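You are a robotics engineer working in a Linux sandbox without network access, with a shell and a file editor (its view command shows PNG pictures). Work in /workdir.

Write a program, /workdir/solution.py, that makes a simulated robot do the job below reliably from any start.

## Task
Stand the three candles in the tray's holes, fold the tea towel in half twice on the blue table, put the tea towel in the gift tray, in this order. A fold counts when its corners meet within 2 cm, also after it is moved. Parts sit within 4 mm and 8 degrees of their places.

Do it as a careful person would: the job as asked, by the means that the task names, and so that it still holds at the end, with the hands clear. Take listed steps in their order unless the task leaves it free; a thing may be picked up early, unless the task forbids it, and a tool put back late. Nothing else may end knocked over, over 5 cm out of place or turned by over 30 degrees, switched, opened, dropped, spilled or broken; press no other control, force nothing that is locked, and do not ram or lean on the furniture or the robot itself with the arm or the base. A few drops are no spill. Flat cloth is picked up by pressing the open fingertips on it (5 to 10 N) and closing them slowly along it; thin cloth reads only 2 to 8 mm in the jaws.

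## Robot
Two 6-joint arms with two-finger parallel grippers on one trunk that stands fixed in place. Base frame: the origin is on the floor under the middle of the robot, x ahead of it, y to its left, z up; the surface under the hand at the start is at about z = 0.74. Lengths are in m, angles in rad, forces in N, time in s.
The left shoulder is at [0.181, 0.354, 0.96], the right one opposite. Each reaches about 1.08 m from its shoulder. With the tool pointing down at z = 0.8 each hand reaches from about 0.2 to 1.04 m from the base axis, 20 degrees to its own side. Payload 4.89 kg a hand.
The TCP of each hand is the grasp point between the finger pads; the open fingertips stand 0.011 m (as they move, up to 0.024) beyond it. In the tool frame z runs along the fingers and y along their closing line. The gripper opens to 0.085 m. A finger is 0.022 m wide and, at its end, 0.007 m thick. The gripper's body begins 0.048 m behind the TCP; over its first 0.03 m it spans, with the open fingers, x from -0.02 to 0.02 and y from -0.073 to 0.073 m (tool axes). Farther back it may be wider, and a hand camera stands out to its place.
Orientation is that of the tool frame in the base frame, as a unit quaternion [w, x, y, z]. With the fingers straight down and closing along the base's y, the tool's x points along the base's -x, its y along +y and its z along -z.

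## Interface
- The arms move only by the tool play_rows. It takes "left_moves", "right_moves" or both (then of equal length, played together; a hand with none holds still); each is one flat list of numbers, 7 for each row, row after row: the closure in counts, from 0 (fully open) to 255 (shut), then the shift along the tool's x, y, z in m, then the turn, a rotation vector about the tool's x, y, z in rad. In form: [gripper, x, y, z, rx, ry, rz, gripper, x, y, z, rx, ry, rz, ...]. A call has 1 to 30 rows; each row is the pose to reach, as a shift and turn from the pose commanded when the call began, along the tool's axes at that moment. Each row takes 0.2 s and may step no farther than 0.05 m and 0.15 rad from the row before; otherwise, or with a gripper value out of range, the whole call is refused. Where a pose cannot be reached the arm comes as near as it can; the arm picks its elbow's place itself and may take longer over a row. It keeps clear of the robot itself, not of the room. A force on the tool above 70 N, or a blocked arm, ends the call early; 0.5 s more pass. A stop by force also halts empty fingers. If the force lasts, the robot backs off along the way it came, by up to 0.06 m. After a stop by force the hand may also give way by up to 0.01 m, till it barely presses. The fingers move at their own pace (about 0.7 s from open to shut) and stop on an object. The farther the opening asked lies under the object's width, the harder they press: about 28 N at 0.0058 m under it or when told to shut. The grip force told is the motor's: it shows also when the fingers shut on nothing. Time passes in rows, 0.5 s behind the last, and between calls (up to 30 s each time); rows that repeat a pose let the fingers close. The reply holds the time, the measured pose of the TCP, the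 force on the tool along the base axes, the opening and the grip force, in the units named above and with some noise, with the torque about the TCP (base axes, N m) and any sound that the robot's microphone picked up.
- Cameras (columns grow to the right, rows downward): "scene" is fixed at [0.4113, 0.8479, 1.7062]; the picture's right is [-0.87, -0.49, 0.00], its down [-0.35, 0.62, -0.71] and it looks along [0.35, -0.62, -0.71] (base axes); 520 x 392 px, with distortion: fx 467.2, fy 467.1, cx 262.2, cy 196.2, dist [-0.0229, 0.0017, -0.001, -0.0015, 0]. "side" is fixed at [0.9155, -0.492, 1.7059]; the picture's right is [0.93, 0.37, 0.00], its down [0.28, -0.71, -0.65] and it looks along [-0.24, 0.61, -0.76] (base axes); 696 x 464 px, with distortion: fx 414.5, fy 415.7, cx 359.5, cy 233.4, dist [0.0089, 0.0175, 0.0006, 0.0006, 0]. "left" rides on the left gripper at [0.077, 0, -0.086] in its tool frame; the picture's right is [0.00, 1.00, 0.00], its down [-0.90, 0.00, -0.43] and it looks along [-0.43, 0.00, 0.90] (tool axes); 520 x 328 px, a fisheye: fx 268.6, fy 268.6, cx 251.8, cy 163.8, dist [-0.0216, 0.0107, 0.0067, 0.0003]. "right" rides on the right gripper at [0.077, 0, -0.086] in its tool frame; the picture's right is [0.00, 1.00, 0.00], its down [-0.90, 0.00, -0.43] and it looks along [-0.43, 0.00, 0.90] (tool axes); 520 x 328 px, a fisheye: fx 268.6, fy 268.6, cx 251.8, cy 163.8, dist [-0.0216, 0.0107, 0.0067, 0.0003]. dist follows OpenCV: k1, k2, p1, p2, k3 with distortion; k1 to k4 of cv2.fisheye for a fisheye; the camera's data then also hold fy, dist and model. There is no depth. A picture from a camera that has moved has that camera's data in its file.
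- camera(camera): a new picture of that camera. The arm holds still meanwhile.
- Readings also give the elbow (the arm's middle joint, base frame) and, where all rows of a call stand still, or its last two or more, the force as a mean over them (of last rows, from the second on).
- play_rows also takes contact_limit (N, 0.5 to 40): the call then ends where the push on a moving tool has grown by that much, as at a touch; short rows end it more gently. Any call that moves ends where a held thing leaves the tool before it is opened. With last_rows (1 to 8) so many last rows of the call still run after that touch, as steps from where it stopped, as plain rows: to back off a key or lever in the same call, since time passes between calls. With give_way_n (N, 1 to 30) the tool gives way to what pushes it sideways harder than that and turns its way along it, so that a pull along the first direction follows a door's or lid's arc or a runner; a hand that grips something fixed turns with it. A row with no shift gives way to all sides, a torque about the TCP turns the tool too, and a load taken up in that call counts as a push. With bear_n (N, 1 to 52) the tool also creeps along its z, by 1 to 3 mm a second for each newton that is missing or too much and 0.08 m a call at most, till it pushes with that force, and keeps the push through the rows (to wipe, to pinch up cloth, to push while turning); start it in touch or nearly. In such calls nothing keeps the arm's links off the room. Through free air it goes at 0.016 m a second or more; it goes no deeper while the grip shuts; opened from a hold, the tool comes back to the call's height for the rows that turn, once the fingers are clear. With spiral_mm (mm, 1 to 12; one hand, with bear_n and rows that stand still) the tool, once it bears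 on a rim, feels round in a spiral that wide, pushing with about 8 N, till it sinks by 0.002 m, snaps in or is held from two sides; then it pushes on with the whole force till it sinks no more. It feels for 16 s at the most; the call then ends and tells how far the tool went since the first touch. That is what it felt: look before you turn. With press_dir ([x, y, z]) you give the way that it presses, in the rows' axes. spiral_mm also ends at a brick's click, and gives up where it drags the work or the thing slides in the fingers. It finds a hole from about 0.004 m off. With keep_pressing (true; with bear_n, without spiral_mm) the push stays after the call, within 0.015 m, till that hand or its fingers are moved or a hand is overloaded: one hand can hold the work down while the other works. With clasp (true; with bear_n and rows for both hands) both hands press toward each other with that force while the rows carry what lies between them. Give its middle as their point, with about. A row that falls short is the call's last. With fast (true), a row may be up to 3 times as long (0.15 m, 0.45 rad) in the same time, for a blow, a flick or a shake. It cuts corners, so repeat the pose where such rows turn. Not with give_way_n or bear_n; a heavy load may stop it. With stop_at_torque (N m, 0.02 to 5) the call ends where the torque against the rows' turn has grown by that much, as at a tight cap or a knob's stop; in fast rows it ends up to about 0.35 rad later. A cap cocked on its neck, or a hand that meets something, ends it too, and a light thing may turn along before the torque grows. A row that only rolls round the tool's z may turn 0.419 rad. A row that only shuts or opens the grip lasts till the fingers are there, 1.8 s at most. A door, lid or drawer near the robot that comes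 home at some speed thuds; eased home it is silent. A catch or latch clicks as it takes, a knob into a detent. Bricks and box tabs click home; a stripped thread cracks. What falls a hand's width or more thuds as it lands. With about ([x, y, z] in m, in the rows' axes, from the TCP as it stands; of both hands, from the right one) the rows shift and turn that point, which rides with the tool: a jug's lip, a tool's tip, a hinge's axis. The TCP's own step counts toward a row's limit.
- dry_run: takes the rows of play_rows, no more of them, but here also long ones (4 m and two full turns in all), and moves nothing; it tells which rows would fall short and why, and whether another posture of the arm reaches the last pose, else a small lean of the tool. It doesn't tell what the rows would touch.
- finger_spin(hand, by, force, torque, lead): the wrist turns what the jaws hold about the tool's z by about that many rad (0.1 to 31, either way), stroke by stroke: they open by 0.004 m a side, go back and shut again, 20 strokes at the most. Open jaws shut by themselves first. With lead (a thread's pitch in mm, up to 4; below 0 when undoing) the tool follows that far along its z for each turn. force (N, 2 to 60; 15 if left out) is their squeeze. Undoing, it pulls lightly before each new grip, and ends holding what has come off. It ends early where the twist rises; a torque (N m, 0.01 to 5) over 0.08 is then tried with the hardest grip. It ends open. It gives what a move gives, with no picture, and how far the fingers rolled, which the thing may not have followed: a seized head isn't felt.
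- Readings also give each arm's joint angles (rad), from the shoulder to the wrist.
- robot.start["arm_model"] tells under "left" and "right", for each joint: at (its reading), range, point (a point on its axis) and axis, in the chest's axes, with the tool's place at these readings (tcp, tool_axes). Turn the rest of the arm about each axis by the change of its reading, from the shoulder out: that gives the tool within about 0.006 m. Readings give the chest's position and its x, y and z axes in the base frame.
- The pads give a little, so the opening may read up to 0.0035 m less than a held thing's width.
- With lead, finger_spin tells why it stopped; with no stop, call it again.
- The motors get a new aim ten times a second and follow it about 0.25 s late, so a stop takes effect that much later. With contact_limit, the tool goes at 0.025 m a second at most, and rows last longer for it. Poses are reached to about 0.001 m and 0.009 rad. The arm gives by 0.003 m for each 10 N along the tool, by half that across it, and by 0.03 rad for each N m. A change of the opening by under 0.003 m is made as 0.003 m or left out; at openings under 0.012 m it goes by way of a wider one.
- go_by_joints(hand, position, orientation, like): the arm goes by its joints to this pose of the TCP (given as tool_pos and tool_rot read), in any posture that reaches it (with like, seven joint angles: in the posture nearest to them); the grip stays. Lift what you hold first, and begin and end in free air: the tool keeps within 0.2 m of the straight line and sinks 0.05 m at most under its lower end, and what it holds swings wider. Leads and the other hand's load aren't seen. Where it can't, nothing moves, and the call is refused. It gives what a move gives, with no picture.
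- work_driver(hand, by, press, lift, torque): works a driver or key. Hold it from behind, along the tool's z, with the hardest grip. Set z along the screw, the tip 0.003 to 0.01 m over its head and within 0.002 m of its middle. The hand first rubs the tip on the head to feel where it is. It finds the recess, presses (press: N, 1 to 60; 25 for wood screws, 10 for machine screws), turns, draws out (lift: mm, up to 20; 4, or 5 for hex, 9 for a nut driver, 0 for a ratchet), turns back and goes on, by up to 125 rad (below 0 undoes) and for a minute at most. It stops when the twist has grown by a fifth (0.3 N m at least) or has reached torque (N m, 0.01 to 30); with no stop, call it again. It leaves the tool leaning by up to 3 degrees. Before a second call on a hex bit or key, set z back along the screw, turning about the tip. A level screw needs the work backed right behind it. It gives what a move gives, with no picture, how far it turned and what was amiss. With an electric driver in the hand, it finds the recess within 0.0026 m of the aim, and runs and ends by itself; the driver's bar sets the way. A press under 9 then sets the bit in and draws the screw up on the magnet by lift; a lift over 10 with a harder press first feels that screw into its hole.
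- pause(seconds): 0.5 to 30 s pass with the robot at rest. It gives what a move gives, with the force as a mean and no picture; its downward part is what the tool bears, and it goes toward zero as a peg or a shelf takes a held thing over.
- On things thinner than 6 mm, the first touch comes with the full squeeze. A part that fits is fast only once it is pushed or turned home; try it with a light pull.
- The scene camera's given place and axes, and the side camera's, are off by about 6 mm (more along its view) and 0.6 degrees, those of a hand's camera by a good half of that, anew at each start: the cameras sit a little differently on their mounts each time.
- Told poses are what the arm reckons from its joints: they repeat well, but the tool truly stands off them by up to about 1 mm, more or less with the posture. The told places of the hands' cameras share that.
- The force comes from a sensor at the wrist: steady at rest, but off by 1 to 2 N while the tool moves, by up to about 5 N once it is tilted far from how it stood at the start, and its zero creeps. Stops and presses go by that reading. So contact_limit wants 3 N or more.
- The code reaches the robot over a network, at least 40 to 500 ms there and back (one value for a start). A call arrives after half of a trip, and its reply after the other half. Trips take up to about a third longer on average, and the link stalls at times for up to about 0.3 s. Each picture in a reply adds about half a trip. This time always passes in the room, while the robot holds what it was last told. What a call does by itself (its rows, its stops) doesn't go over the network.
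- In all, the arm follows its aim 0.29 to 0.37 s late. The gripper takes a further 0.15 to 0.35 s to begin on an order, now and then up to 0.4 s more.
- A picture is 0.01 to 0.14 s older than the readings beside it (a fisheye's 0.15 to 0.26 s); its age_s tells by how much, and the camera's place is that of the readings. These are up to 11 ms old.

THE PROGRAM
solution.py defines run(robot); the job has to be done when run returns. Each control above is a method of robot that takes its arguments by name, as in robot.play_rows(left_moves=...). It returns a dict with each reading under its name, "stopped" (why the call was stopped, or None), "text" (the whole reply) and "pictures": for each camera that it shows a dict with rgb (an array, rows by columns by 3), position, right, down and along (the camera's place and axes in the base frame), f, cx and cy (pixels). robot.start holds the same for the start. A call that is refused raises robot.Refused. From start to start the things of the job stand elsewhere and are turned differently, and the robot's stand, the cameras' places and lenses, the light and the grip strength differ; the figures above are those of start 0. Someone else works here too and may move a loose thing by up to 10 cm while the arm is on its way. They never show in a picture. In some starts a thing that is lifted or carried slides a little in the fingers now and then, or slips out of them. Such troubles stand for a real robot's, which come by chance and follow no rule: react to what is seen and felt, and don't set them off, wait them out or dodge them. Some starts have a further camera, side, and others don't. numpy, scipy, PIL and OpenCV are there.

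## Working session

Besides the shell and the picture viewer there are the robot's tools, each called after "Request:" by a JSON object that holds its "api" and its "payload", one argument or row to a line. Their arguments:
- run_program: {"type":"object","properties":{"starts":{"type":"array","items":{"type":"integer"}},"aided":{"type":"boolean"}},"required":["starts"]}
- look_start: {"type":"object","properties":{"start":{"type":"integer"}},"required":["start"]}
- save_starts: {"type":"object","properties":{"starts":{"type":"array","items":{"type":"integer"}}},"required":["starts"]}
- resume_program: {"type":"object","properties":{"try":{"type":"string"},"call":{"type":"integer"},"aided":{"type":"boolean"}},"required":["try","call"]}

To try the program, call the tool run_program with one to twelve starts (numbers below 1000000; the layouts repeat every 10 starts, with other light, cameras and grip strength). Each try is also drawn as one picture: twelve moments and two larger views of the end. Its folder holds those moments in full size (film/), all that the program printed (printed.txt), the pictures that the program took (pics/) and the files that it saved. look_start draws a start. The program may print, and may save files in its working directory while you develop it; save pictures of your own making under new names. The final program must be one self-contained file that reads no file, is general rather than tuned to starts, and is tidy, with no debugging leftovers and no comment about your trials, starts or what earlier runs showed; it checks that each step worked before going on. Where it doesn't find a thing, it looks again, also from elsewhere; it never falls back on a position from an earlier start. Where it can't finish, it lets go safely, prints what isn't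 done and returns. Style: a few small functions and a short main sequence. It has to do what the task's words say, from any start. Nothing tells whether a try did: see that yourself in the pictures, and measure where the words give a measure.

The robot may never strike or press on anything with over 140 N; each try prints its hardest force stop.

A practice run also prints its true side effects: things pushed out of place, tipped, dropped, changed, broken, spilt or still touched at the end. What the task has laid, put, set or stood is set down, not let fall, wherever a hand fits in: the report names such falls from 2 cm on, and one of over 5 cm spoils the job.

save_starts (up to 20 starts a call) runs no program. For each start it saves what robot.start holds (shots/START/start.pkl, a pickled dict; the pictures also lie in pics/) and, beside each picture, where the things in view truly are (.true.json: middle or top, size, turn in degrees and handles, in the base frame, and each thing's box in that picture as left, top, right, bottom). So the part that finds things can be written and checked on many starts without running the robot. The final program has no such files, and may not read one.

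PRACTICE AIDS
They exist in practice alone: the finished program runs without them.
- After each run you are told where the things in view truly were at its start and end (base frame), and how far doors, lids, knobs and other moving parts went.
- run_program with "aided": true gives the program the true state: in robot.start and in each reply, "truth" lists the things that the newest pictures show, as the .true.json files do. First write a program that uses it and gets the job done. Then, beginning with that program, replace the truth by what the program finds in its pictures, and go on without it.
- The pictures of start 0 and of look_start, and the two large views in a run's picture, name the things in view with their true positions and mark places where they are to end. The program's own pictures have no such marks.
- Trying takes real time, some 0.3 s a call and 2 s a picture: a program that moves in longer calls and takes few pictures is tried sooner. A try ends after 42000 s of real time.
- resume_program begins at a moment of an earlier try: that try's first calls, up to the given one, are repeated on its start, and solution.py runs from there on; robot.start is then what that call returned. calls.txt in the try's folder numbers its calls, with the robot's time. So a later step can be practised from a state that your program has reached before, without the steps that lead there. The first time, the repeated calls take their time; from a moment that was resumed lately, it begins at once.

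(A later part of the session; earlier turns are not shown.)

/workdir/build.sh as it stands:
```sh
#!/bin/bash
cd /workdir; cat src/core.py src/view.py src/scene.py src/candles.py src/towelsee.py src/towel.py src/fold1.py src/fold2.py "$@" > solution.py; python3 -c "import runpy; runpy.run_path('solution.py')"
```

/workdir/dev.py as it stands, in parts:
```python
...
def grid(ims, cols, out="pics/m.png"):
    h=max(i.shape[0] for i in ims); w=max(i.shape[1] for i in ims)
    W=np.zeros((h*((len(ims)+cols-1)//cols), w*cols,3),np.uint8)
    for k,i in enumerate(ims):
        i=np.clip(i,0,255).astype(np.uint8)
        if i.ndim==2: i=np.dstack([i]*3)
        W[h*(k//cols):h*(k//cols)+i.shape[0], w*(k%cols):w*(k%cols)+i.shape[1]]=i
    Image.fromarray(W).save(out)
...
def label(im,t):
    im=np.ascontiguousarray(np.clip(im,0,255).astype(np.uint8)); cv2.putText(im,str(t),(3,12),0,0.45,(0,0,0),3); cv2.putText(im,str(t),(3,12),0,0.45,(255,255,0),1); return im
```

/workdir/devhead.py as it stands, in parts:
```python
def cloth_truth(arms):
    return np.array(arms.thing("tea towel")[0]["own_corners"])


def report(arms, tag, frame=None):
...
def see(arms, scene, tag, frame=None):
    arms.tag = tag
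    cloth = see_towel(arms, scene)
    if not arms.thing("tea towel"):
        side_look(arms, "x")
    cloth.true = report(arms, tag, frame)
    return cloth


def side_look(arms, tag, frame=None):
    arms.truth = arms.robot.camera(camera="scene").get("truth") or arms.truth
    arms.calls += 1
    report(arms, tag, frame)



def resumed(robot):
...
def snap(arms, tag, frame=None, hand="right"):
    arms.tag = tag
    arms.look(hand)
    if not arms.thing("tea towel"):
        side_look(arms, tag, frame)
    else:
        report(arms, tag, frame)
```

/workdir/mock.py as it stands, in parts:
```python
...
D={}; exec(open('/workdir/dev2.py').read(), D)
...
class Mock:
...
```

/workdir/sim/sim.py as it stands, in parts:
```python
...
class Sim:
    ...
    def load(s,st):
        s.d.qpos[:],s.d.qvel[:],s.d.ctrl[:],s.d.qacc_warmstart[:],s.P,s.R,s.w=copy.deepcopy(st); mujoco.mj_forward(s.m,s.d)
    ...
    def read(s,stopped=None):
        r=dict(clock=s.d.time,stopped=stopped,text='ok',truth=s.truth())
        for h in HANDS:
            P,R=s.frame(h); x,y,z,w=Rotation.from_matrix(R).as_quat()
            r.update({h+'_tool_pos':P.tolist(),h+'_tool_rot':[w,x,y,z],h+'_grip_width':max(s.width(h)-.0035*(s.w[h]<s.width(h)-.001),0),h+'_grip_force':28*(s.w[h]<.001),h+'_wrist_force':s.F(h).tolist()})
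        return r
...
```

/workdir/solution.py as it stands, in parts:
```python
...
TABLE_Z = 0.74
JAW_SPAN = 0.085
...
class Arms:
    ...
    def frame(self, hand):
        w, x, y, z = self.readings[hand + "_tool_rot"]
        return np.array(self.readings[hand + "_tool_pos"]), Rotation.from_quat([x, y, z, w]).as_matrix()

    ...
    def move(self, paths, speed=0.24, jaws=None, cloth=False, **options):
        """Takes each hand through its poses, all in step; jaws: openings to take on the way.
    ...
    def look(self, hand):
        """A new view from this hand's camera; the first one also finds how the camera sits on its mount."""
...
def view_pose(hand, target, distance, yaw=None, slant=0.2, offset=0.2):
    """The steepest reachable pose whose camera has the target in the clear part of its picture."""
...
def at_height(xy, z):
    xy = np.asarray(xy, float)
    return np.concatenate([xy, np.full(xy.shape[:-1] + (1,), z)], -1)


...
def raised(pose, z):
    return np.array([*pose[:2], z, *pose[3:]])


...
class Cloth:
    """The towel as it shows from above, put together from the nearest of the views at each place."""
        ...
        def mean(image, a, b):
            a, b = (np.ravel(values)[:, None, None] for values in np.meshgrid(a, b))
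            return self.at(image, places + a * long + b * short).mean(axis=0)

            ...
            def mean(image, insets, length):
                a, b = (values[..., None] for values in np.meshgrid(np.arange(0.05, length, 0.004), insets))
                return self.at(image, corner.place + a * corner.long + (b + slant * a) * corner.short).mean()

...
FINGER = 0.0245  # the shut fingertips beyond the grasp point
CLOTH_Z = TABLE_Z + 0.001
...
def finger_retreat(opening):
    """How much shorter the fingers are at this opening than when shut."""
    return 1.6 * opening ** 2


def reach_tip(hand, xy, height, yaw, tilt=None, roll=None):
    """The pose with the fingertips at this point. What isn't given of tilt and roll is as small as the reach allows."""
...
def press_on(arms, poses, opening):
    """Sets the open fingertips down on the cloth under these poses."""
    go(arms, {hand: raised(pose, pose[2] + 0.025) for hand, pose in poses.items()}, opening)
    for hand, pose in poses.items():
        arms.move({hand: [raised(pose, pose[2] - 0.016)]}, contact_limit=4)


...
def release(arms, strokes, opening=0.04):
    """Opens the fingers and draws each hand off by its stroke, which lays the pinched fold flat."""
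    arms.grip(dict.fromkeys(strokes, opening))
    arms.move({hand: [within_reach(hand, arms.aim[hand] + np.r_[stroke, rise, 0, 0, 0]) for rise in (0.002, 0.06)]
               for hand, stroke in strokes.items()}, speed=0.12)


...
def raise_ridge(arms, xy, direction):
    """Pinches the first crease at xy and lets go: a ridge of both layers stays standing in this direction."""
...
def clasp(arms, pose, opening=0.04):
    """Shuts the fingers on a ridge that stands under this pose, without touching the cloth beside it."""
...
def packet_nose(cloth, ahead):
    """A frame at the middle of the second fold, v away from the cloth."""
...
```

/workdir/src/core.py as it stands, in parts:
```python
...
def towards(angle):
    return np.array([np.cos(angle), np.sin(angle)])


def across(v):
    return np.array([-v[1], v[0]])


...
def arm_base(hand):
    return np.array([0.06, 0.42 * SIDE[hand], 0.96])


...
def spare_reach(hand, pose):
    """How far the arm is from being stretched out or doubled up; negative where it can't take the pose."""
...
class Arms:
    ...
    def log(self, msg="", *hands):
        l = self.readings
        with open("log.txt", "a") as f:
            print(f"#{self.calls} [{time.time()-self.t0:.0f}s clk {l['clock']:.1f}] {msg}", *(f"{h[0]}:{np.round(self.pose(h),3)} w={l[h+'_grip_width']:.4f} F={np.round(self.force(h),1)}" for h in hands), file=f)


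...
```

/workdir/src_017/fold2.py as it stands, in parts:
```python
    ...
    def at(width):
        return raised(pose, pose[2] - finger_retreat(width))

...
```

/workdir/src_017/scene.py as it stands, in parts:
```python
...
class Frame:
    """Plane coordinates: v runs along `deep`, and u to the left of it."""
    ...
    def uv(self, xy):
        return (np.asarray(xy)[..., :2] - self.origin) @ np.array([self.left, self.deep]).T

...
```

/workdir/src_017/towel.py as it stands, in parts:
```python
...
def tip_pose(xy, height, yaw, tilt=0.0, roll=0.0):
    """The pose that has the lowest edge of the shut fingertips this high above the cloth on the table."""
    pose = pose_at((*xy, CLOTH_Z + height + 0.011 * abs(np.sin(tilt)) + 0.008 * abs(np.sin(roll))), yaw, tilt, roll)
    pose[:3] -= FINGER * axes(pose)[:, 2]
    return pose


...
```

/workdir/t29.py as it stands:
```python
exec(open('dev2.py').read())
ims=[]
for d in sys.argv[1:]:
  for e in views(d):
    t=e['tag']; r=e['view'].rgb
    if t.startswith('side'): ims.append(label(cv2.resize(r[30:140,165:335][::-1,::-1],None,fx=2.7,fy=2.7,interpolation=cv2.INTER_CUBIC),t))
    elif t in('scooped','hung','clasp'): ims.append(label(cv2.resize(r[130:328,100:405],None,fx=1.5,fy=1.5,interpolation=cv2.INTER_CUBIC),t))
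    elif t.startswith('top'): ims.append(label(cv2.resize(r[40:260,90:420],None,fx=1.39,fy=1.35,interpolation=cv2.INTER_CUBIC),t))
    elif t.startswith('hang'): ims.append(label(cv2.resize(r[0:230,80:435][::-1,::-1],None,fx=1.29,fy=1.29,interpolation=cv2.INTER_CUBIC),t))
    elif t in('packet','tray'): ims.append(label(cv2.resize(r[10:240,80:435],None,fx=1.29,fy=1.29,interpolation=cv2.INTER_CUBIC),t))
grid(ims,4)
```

```bash
cd /workdir; cat > lg.sh <<'E'
sed 's/np.float64//g; s/ open 0[.0-9]*//; s/^#[0-9]* \[[0-9]*s clk \([0-9.]*\)\]/\1/' runs/$1/log.txt | cut -c1-${2:-230}
E
sh lg.sh 021_start76; python3 t29.py 021_start76
```

```text
275.6 resumed 013_start76:122
285.5 pinched 0.055 r:[ 0.769 -0.012  0.766 -0.01   0.008  0.004] w=0.0036 F=[ 0.2 -0.4  9.2]
293.7 clasped 0.04 r:[ 0.703 -0.011  0.771 -0.01  -0.002  0.002] w=0.0036 F=[ 0.3  0.  -0.1]
299.7 == hang 0.9 0.05: [[-40, -80, 50], [-57, -47, 65], [-59, -50, 52], [-53, -57, 54]] top 1.042 pairs [9, 13, 15, 27, 36, 40]
299.7 hung r:[ 0.51  -0.101  1.045  1.572  0.001 -0.906] w=0.0032 F=[-0.1 -1.1 -1. ]
304.9 == laid 0.9 0.05: [[-71, 15, 3], [-75, 34, 0], [-70, 20, 0], [-66, 17, 3]] top 0.783 pairs [5, 6, 6, 15, 19, 20]
310.7 == hang -1.1 0.035: [[-53, -91, 61], [-62, -59, 52], [-59, -64, 47], [-53, -69, 51]] top 1.039 pairs [8, 9, 13, 24, 31, 34]
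310.7 hung r:[ 0.552 -0.1    1.042  1.573  0.002  1.098] w=0.0032 F=[ 1.7  1.2 -1.2]
315.1 == laid -1.1 0.035: [[-83, 27, 4], [-70, 25, 0], [-79, 23, 1], [-73, 23, 6]] top 0.769 pairs [6, 7, 8, 9, 11, 14]
320.6 == hang 0.9 0.04: [[-50, -60, 50], [-68, -19, 64], [-64, -25, 49], [-59, -28, 51]] top 1.041 pairs [6, 17, 18, 33, 38, 47]
320.6 hung r:[ 0.512 -0.101  1.047  1.565  0.006 -0.886] w=0.0032 F=[ 0.5 -0.4 -0.6]
325.9 == laid 0.9 0.04: [[-74, 16, 2], [-74, 34, 0], [-67, 16, 0], [-66, 18, 3]] top 0.784 pairs [4, 7, 8, 18, 18, 19]
331.7 == hang -1.1 0.028: [[-44, -97, 59], [-59, -64, 50], [-53, -62, 44], [-46, -67, 48]] top 1.039 pairs [9, 9, 13, 32, 37, 39]
331.7 hung r:[ 0.553 -0.099  1.042  1.575 -0.     1.098] w=0.0028 F=[ 1.8  1.1 -0.9]
336.1 == laid -1.1 0.028: [[-82, 25, 3], [-75, 26, 0], [-79, 18, 1], [-71, 19, 6]] top 0.769 pairs [8, 8, 9, 9, 10, 13]
351.0 == top-sweep 0: [[88, 216, 0], [5, 188, 0], [13, 216, 0], [58, 230, 3]] top 0.768 pairs [29, 33, 47, 68, 75, 88]
358.0 == top-sweep 1: [[94, 214, 0], [-14, 195, 0], [33, 214, 0], [62, 225, 8]] top 0.774 pairs [32, 35, 51, 61, 82, 110]
362.7 == hang plain: [[51, -69, 52], [12, -107, 63], [31, -58, 41], [35, -40, 45]] top 1.046 pairs [19, 25, 34, 56, 57, 73]
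362.7 hung r:[ 0.53  -0.1    1.055 -1.574  0.    -0.003] w=0.0024 F=[ 0.9 -0.2 -1.1]
366.9 == laid plain: [[87, -16, 1], [-33, -20, 10], [27, -25, 9], [66, -26, -8]] top 0.772 pairs [25, 43, 60, 61, 101, 120]
374.7 == packet: [[87, -16, 1], [-33, -20, 10], [27, -25, 9], [66, -26, -8]] top 0.772 pairs [25, 43, 60, 61, 101, 120]
380.5 == side open: [[87, -16, 1], [-33, -20, 10], [27, -25, 9], [66, -26, -8]] top 0.772 pairs [25, 43, 60, 61, 101, 120]
393.3 regripped r:[ 0.565 -0.134  0.759 -1.568  0.003  0.894] w=0.0084 F=[-2.8 -0.5 -0.2]
393.3 == side shut: [[87, -16, 1], [-36, -24, 16], [27, -25, 12], [65, -28, -6]] top 0.773 pairs [26, 42, 62, 63, 103, 124]
396.5 == hang E: [[0, -93, 217], [-35, -48, 316], [0, -66, 283], [-7, -82, 237]] top 1.064 pairs [24, 49, 51, 71, 90, 114]
405.1 == tray held 0: [[-44, -251, 5], [-36, -290, 43], [76, -306, 5], [-10, -267, 5]] top 0.795 pairs [38, 51, 55, 94, 119, 132]
411.7 == tray held 1: [[-48, -259, 5], [-36, -290, 43], [-1, -286, 5], [-3, -279, 5]] top 0.798 pairs [7, 49, 50, 52, 52, 54]
418.6 == tray: [[-49, -259, 5], [-37, -310, 16], [0, -286, 5], [-3, -278, 5]] top 0.798 pairs [9, 45, 48, 50, 54, 56]
```

View /workdir/pics/m.png

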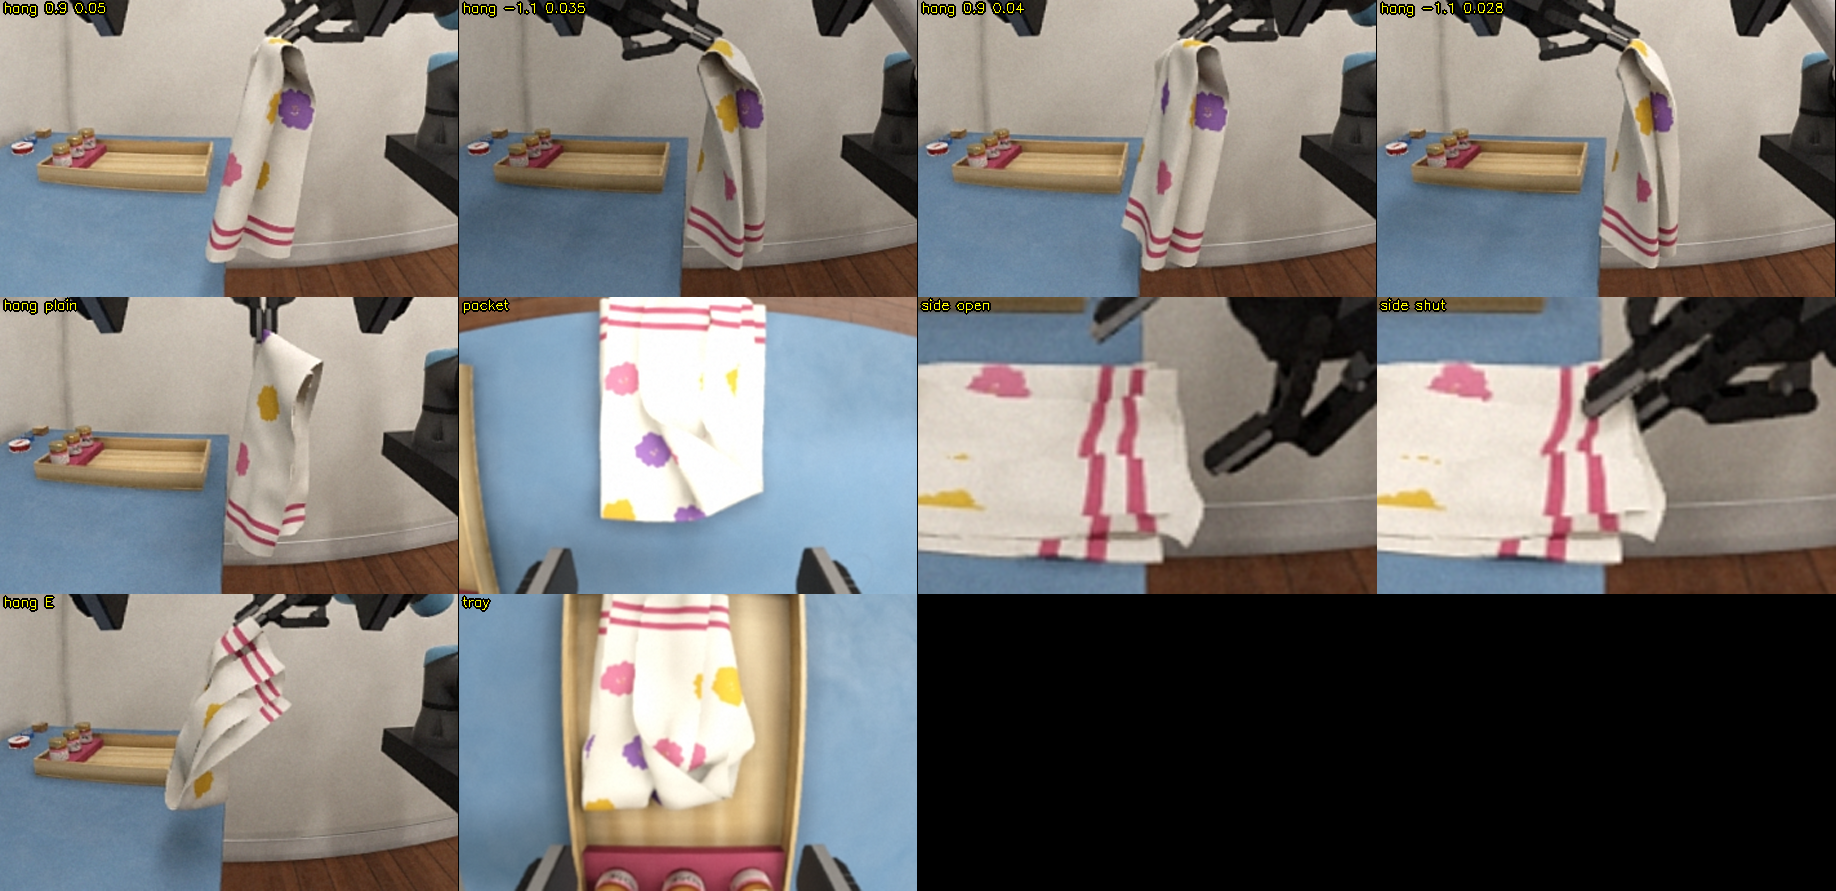

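```bash
cd /workdir
cat > t31.py <<'E'
exec(open('dev2.py').read()); exec(open('src/towel.py').read())
for s in range(10):
    f=sorted(glob.glob(f'shots/{s}/pics/*scene*.true.json')+glob.glob(f'shots/{s}/pics/*side*.true.json'))
    T=[x for g in f for x in (lambda j: j if isinstance(j,list) else j.get('things',j))(json.load(open(g)))]
    t=[x for x in T if x['name']=='blue table'][0]; d=towards(np.radians(t['yaw']+90)); table=Frame(np.array(t['top'][:2])-0.34*d,d)
    def best(u,v,h,yaw):
        sign=np.sign(across(towards(yaw))@table.deep)
        return next((round(float(l),2) for l in np.arange(-1.1,0.9,0.05) if spare_reach('right',tip_pose(table.at(u,v),h,yaw,0,sign*l))>0.01),None)
    y=table.yaw-np.pi/2
    print(s,round(np.degrees(table.yaw)),np.round(table.uv(arm_base('right')),2),np.round(table.uv(arm_base('left')),2),'table',[best(-0.06,v,h,y) for v,h in((-0.06,0.29),(-0.06,0.03),(0.1,0.03),(0.2,0.013))],'tray',[best(-0.335,v,h,y) for v,h in((-0.06,0.31),(0.035,0.07),(0.15,0.05),(0.29,0.017))])
E
python3 t31.py
```

```text
0 0 [-0.54 -0.58] [ 0.3  -0.58] table [-0.55, -0.9, -0.3, 0.05] tray [-1.1, -1.0, -0.55, -0.05]
1 -45 [-0.32 -0.25] [ 0.27 -0.84] table [-1.1, -1.1, -1.1, -1.1] tray [-1.1, -1.1, -1.1, -1.1]
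2 0 [-0.39 -0.53] [ 0.45 -0.53] table [-1.1, -1.1, -0.75, -0.4] tray [-1.1, -1.1, -0.8, -0.3]
3 0 [-0.49 -0.53] [ 0.35 -0.53] table [-0.95, -1.1, -0.6, -0.25] tray [-1.1, -1.1, -0.75, -0.25]
4 0 [-0.39 -0.63] [ 0.45 -0.63] table [-0.7, -1.05, -0.4, -0.05] tray [-1.05, -0.85, -0.45, 0.05]
5 0 [-0.39 -0.53] [ 0.45 -0.53] table [-1.1, -1.1, -0.75, -0.4] tray [-1.1, -1.1, -0.8, -0.3]
6 0 [-0.29 -0.53] [ 0.55 -0.53] table [-1.1, -1.1, -0.9, -0.5] tray [-1.1, -1.1, -0.8, -0.3]
7 0 [-0.34 -0.58] [ 0.5  -0.58] table [-1.1, -1.1, -0.65, -0.3] tray [-1.1, -1.1, -0.6, -0.15]
8 0 [-0.49 -0.58] [ 0.35 -0.58] table [-0.7, -1.05, -0.4, -0.05] tray [-1.1, -1.05, -0.55, -0.1]
9 0 [-0.49 -0.53] [ 0.35 -0.53] table [-0.95, -1.1, -0.6, -0.25] tray [-1.1, -1.1, -0.75, -0.25]
```

```bash
cd /workdir; cat > exp_r6.py <<'E'


def leaning(frame, v, height, yaw, lean):
    """Shut fingertips here that point along the frame's v by lean; less far back where the arm's reach ends."""
    sign = np.sign(across(towards(yaw)) @ frame.deep)
    poses = [tip_pose(frame.at(0, v), height, yaw, 0, sign * more) for more in np.arange(lean, 0.91, 0.05)]
    return next((pose for pose in poses if spare_reach("right", pose) > 0.01), poses[0])


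def follow(arms, frame, way, yaw, speed=0.2, **more):
    arms.move({"right": [leaning(frame, v, height, yaw, lean) for v, height, lean in way], **more}, speed, cloth=True)


def top_view(arms, scene, frame, v, tag):
    arms.move({"right": [raised(arms.aim["right"], max(arms.aim["right"][2], 0.86)), view_pose("right", at_height(frame.at(0, v), TABLE_Z), 0.36, frame.yaw, 0, 0.2)]}, jaws={"right": JAW_SPAN})
    arms.tag = tag
    cloth = Cloth(scene, [arms.look("right")])
    report(arms, tag, frame)
    return cloth


def run(robot):
    arms, scene, p = resumed(robot)
    edge, depth = Frame(*p["edge"]), 0.174
    raise_ridge(arms, edge.at(0, depth - 0.018), edge.deep)
    clasp(arms, reach_tip("right", edge.at(0, depth / 2 + 0.003), 0.006, arms.aim["right"][3], roll=0))
    brink, tray, yaw = Frame((0.59, -0.12), (1, 0)), scene.tray, -np.pi / 2
    watch = view_pose("left", at_height(brink.at(0, -0.03), TABLE_Z + 0.12), 0.42, brink.yaw - np.pi / 2, 1.15, 0.15)

    def lay_on_table(end):
        follow(arms, brink, [(0.05, 0.28, -0.6), (-0.06, 0.29, -1.1), (-0.06, 0.028, -1.1), (0.1, 0.028, -1.1), (end - 0.05, 0.028, -0.55), (end, 0.008, -0.3)], yaw)
        side_look(arms, "laid", brink)
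        release(arms, {"right": 0.004 * brink.deep}, 0.03)
        return packet_nose(top_view(arms, scene, brink, 0.1, "packet"), brink.deep)

    def take(far, u):
        grip = Frame(far.at(u, -brink.uv(far.at(u, 0))[1] / (far.deep @ brink.deep)), far.deep)
        arms.log(f"overhang {0.249 - np.linalg.norm(grip.origin - far.at(u, 0)):.3f} skew {far.yaw:.2f}")
        follow(arms, grip, [(-0.06, 0.1, 0.4), (-0.07, -0.001, 0.9), (-0.004, -0.001, 0.9)], yaw + far.yaw, left=[watch])
        arms.grip({"right": 0}, 5)
        arms.log("regripped", "right")
        follow(arms, grip, [(0.0, 0.08, 0.9), (0.04, 0.28, 0.5), (-0.03, 0.3, -1.1)], yaw)
        snap(arms, "hang", brink, "left")

    def lay_in_tray(tag, u=0, hang=-1.1):
        berth = Frame(tray.at(u, 0), tray.deep)
        follow(arms, berth, [(-0.3, 0.32, -0.7), (-0.43, 0.32, hang), (-0.43, 0.062, hang), (-0.3, 0.062, hang), (-0.2, 0.04, hang * 0.6), (-0.083, 0.015, 0)], yaw)
        side_look(arms, tag, tray)

    arms.move({"right": [raised(arms.aim["right"], 0.86), leaning(brink, 0.08, 0.22, -0.8, 0)]}, cloth=True)
    nose = lay_on_table(0.255)
    middle = nose.at(0, -0.124)
    press_on(arms, {"right": raised(tip_pose(middle, 0.004, nose.yaw + np.pi / 2), CLOTH_Z + 0.004 + FINGER - finger_retreat(0.08))}, 0.08)
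    arms.log("pressed", "right")
    here = arms.aim["right"]
    arms.move({"right": [np.r_[here[:3], yaw, 0, 0], np.r_[brink.at(0, 0.094), here[2], yaw, 0, 0]]}, 0.1)
    arms.log("turned", "right")
    take(packet_nose(top_view(arms, scene, brink, 0.1, "packet"), brink.deep), 0)
    lay_in_tray("N tray 0")
    follow(arms, tray, [(-0.12, 0.12, -0.2)], yaw)
    lay_in_tray("N tray 1")
    follow(arms, tray, [(-0.12, 0.12, -0.2), (-0.25, 0.32, -0.6)], yaw)
    nose = lay_on_table(0.192)
    u = 0.02 * np.sign(nose.uv(cloth_truth(arms))[:, 0].mean())
    take(nose, u)
    lay_in_tray("E tray 0", u)
    follow(arms, tray, [(-0.12, 0.12, -0.2)], yaw)
    lay_in_tray("E tray 1", u)
    release(arms, {"right": 0.004 * tray.deep}, 0.025)
    top_view(arms, scene, tray, -0.19, "tray")
E
./build.sh scenes.py devhead.py exp_r6.py && sed 's/^    return cloth$/    return cloth/' solution.py >/dev/null; cat > mock3.py <<'E'
"""Kinematic check of a resume experiment with a made-up packet frame."""
from mock import *
os.chdir('/workdir'); S={}; exec(open('solution.py').read(),S); d=sys.argv[1]
M={t:(c,tc) for t,c,tc,sc in D['maps'](d)}; os.makedirs('/tmp/mock',exist_ok=True); os.chdir('/tmp/mock')
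for f in os.listdir('.'): os.remove(f)
robot=Mock(S,[M['strip']]); robot.clock=275; S['mount_error']=lambda *a:(0,0)
S['packet_nose']=lambda c,a:S['Frame']((0.81,-0.12),(1,0.03))
S['run'](robot); print('clock',round(robot.clock),'gap',round(float(robot.gap),2),'bad',robot.bad)
E
python3 mock3.py 013_start76; grep -E "pressed|turned|regr|overh" /tmp/mock/log.txt | cut -c1-150
```

```text
clock 394 gap 0.26 bad 0
#18 [0s clk 306.4] pressed r:[ 0.686 -0.124  0.755  1.601  0.     0.   ] w=0.0800 F=[0 0 0]
#19 [0s clk 311.8] turned r:[ 0.684 -0.12   0.755 -1.571  0.     0.   ] w=0.0800 F=[0 0 0]
#21 [0s clk 315.4] overhang 0.029 skew 0.03
#23 [0s clk 322.2] regripped r:[ 0.567 -0.127  0.761 -1.541  0.     0.9  ] w=0.0030 F=[0 0 0]
#39 [1s clk 359.6] overhang 0.030 skew 0.03
#41 [1s clk 365.8] regripped r:[ 0.567 -0.107  0.761 -1.541  0.     0.9  ] w=0.0030 F=[0 0 0]
```

Request:
{"api": "resume_program", "payload": {
  "try": "013_start76",
  "call": 122,
  "aided": true
}}

```text
start 76: the program ran to its end; ended at 419 s after 55 calls; force stops 0; side effects: none; picture: runs/022_start76/film.png
truly, at the start (base frame, m): amber candle middle [0.86, 0.249, 0.775], turned -47.0 degrees; amber candle middle [0.982, 0.296, 0.775], turned 72.0 degrees; amber candle middle [0.778, 0.225, 0.775], turned -70.0 degrees; tea towel middle [0.774, -0.097, 0.763], its own corners [[0.892, -0.006, 0.741], [0.829, -0.137, 0.741], [0.655, -0.161, 0.741], [0.755, -0.02, 0.774]], 24% lying open; blue table top [0.93, -0.13, 0.74], turned -90.0 degrees; gift tray top [0.775, -0.465, 0.745], turned -90.0 degrees
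truly, at the end (base frame, m): amber candle middle [0.96, -0.465, 0.78], turned -99.0 degrees; amber candle middle [0.959, -0.391, 0.78], turned 22.0 degrees; amber candle middle [0.959, -0.538, 0.78], turned -119.0 degrees; tea towel middle [0.784, -0.474, 0.752], its own corners [[0.846, -0.487, 0.746], [0.886, -0.487, 0.76], [0.893, -0.496, 0.757], [0.833, -0.543, 0.75]], 23% lying open; blue table top [0.93, -0.13, 0.74], turned -90.0 degrees; gift tray top [0.775, -0.465, 0.745], turned -90.0 degrees; gift tray middle [0.815, -0.465, 0.76], turned -90.0 degrees; ribbon spool middle [1.182, -0.538, 0.75], turned -95.0 degrees
```

```bash
cd /workdir; sh lg.sh 022_start76; python3 t29.py 022_start76
```

```text
275.6 resumed 013_start76:122
285.5 pinched 0.055 r:[ 0.77  -0.012  0.766 -0.006  0.004  0.002] w=0.0036 F=[ 0.2 -0.4  9. ]
293.3 clasped 0.04 r:[ 0.703 -0.011  0.772 -0.006 -0.002 -0.   ] w=0.0036 F=[ 0.6 -0.5 -0.5]
302.0 == laid: [[84, 34, 0], [81, 36, 7], [80, 27, 6], [81, 31, 1]] top 0.769 pairs [4, 6, 8, 8, 9, 10]
309.1 == packet: [[84, 35, 0], [81, 36, 7], [80, 27, 6], [81, 31, 1]] top 0.756 pairs [5, 6, 8, 8, 9, 11]
315.6 pressed r:[ 0.744 -0.126  0.756  1.574  0.     0.   ] w=0.0804 F=[ 0.2 -0.4  1.5]
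321.4 turned r:[ 0.684 -0.12   0.757 -1.574  0.     0.   ] w=0.0804 F=[ 2.  -0.5  2. ]
325.0 == packet: [[-83, 221, 0], [-81, 218, 7], [-79, 228, 6], [-79, 224, 1]] top 0.754 pairs [5, 6, 8, 9, 10, 10]
325.0 overhang 0.030 skew 0.08
334.6 regripped r:[ 0.566 -0.134  0.762 -1.498 -0.009  0.905] w=0.0041 F=[-1.6 -0.7  0.9]
340.5 == hang: [[-56, -78, 88], [-70, -50, 84], [-67, -49, 74], [-63, -60, 78]] top 1.054 pairs [10, 12, 14, 22, 32, 34]
349.4 == N tray 0: [[-72, -189, 28], [-80, -296, 5], [-85, -301, 6], [-36, -257, 25]] top 0.781 pairs [7, 62, 69, 77, 110, 115]
359.5 == N tray 1: [[-103, -280, 7], [-18, -283, 5], [-24, -291, 5], [-55, -247, 6]] top 0.781 pairs [10, 52, 54, 58, 80, 85]
369.9 == laid: [[-106, -6, 0], [3, -20, 0], [-3, -25, 0], [-10, -18, -1]] top 0.775 pairs [8, 10, 13, 97, 105, 110]
377.8 == packet: [[-106, -2, 0], [3, -17, 0], [-4, -23, 1], [-11, -16, 0]] top 0.777 pairs [9, 10, 14, 96, 104, 110]
377.8 overhang 0.036 skew -0.10
387.0 regripped r:[ 0.567 -0.109  0.764 -1.669  0.001  0.904] w=0.0056 F=[-2.2 -0.6  0.8]
391.8 == hang: [[-12, 13, 224], [3, -22, 310], [-3, -16, 312], [-82, -1, 255]] top 1.064 pairs [9, 78, 93, 94, 99, 103]
400.8 == E tray 0: [[-20, -104, 5], [-30, -83, 24], [-37, -82, 28], [-111, -124, 21]] top 0.79 pairs [8, 30, 36, 85, 91, 95]
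410.4 == E tray 1: [[-22, -108, 5], [-30, -84, 22], [-38, -82, 26], [-78, -126, 9]] top 0.792 pairs [9, 30, 37, 59, 62, 65]
418.1 == tray: [[-23, -109, 5], [-23, -69, 19], [-32, -62, 16], [-79, -122, 9]] top 0.778 pairs [12, 42, 49, 58, 77, 78]
```

View /workdir/pics/m.png

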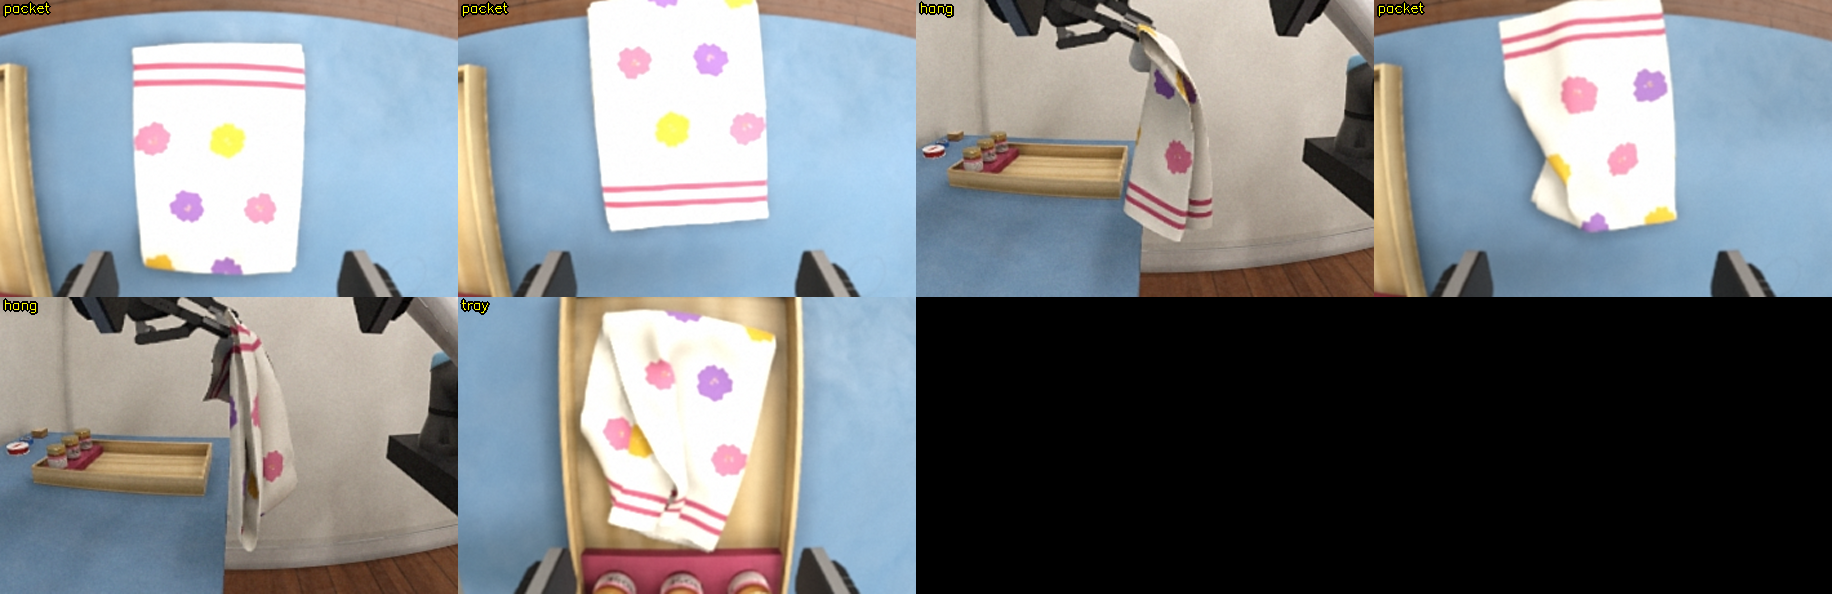

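```bash
cd /workdir
ls runs/022_start76/film runs/022_start76/pics; cat runs/022_start76/calls.txt | sed -n '138,180p' | tr '\n' ';'; python3 - <<'E'
exec(open('dev.py').read())
fs=sorted(glob.glob('runs/022_start76/pics/*scene.png'))
grid([label(cv2.resize(np.array(Image.open(f).convert('RGB'))[60:260,200:460],None,fx=2,fy=2,interpolation=cv2.INTER_CUBIC),f[-14:]) for f in fs],3)
E
```

```text
runs/022_start76/film:
00_274s.png
01_288s.png
02_302s.png
03_321s.png
04_341s.png
05_350s.png
06_360s.png
07_370s.png
08_392s.png
09_401s.png
10_411s.png
11_419s.png

runs/022_start76/pics:
155_right.json
155_right.png
169_scene.json
169_scene.png
173_right.json
173_right.png
179_right.json
179_right.png
184_left.json
184_left.png
187_scene.json
187_scene.png
191_scene.json
191_scene.png
194_scene.json
194_scene.png
198_right.json
198_right.png
203_left.json
203_left.png
206_scene.json
206_scene.png
210_scene.json
210_scene.png
214_right.json
214_right.png
138 309.1 s play_rows;139 309.3 s camera;140 313.2 s play_rows;141 315.6 s play_rows;142 321.4 s play_rows;143 325.0 s play_rows;144 325.3 s camera;145 330.4 s play_rows;146 334.6 s play_rows;147 340.5 s play_rows;148 340.8 s camera;149 348.0 s play_rows;150 349.4 s play_rows;151 349.6 s camera;152 351.4 s play_rows;153 358.2 s play_rows;154 359.5 s play_rows;155 359.7 s camera;156 363.4 s play_rows;157 369.9 s play_rows;158 370.1 s camera;159 372.7 s play_rows;160 374.4 s play_rows;161 377.8 s play_rows;162 378.1 s camera;163 382.7 s play_rows;164 387.0 s play_rows;165 391.8 s play_rows;166 392.0 s camera;167 399.0 s play_rows;168 400.8 s play_rows;169 401.0 s camera;170 402.6 s play_rows;171 409.4 s play_rows;172 410.4 s play_rows;173 410.7 s camera;174 413.2 s play_rows;175 414.8 s play_rows;176 418.1 s play_rows;177 418.3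 s camera;
```

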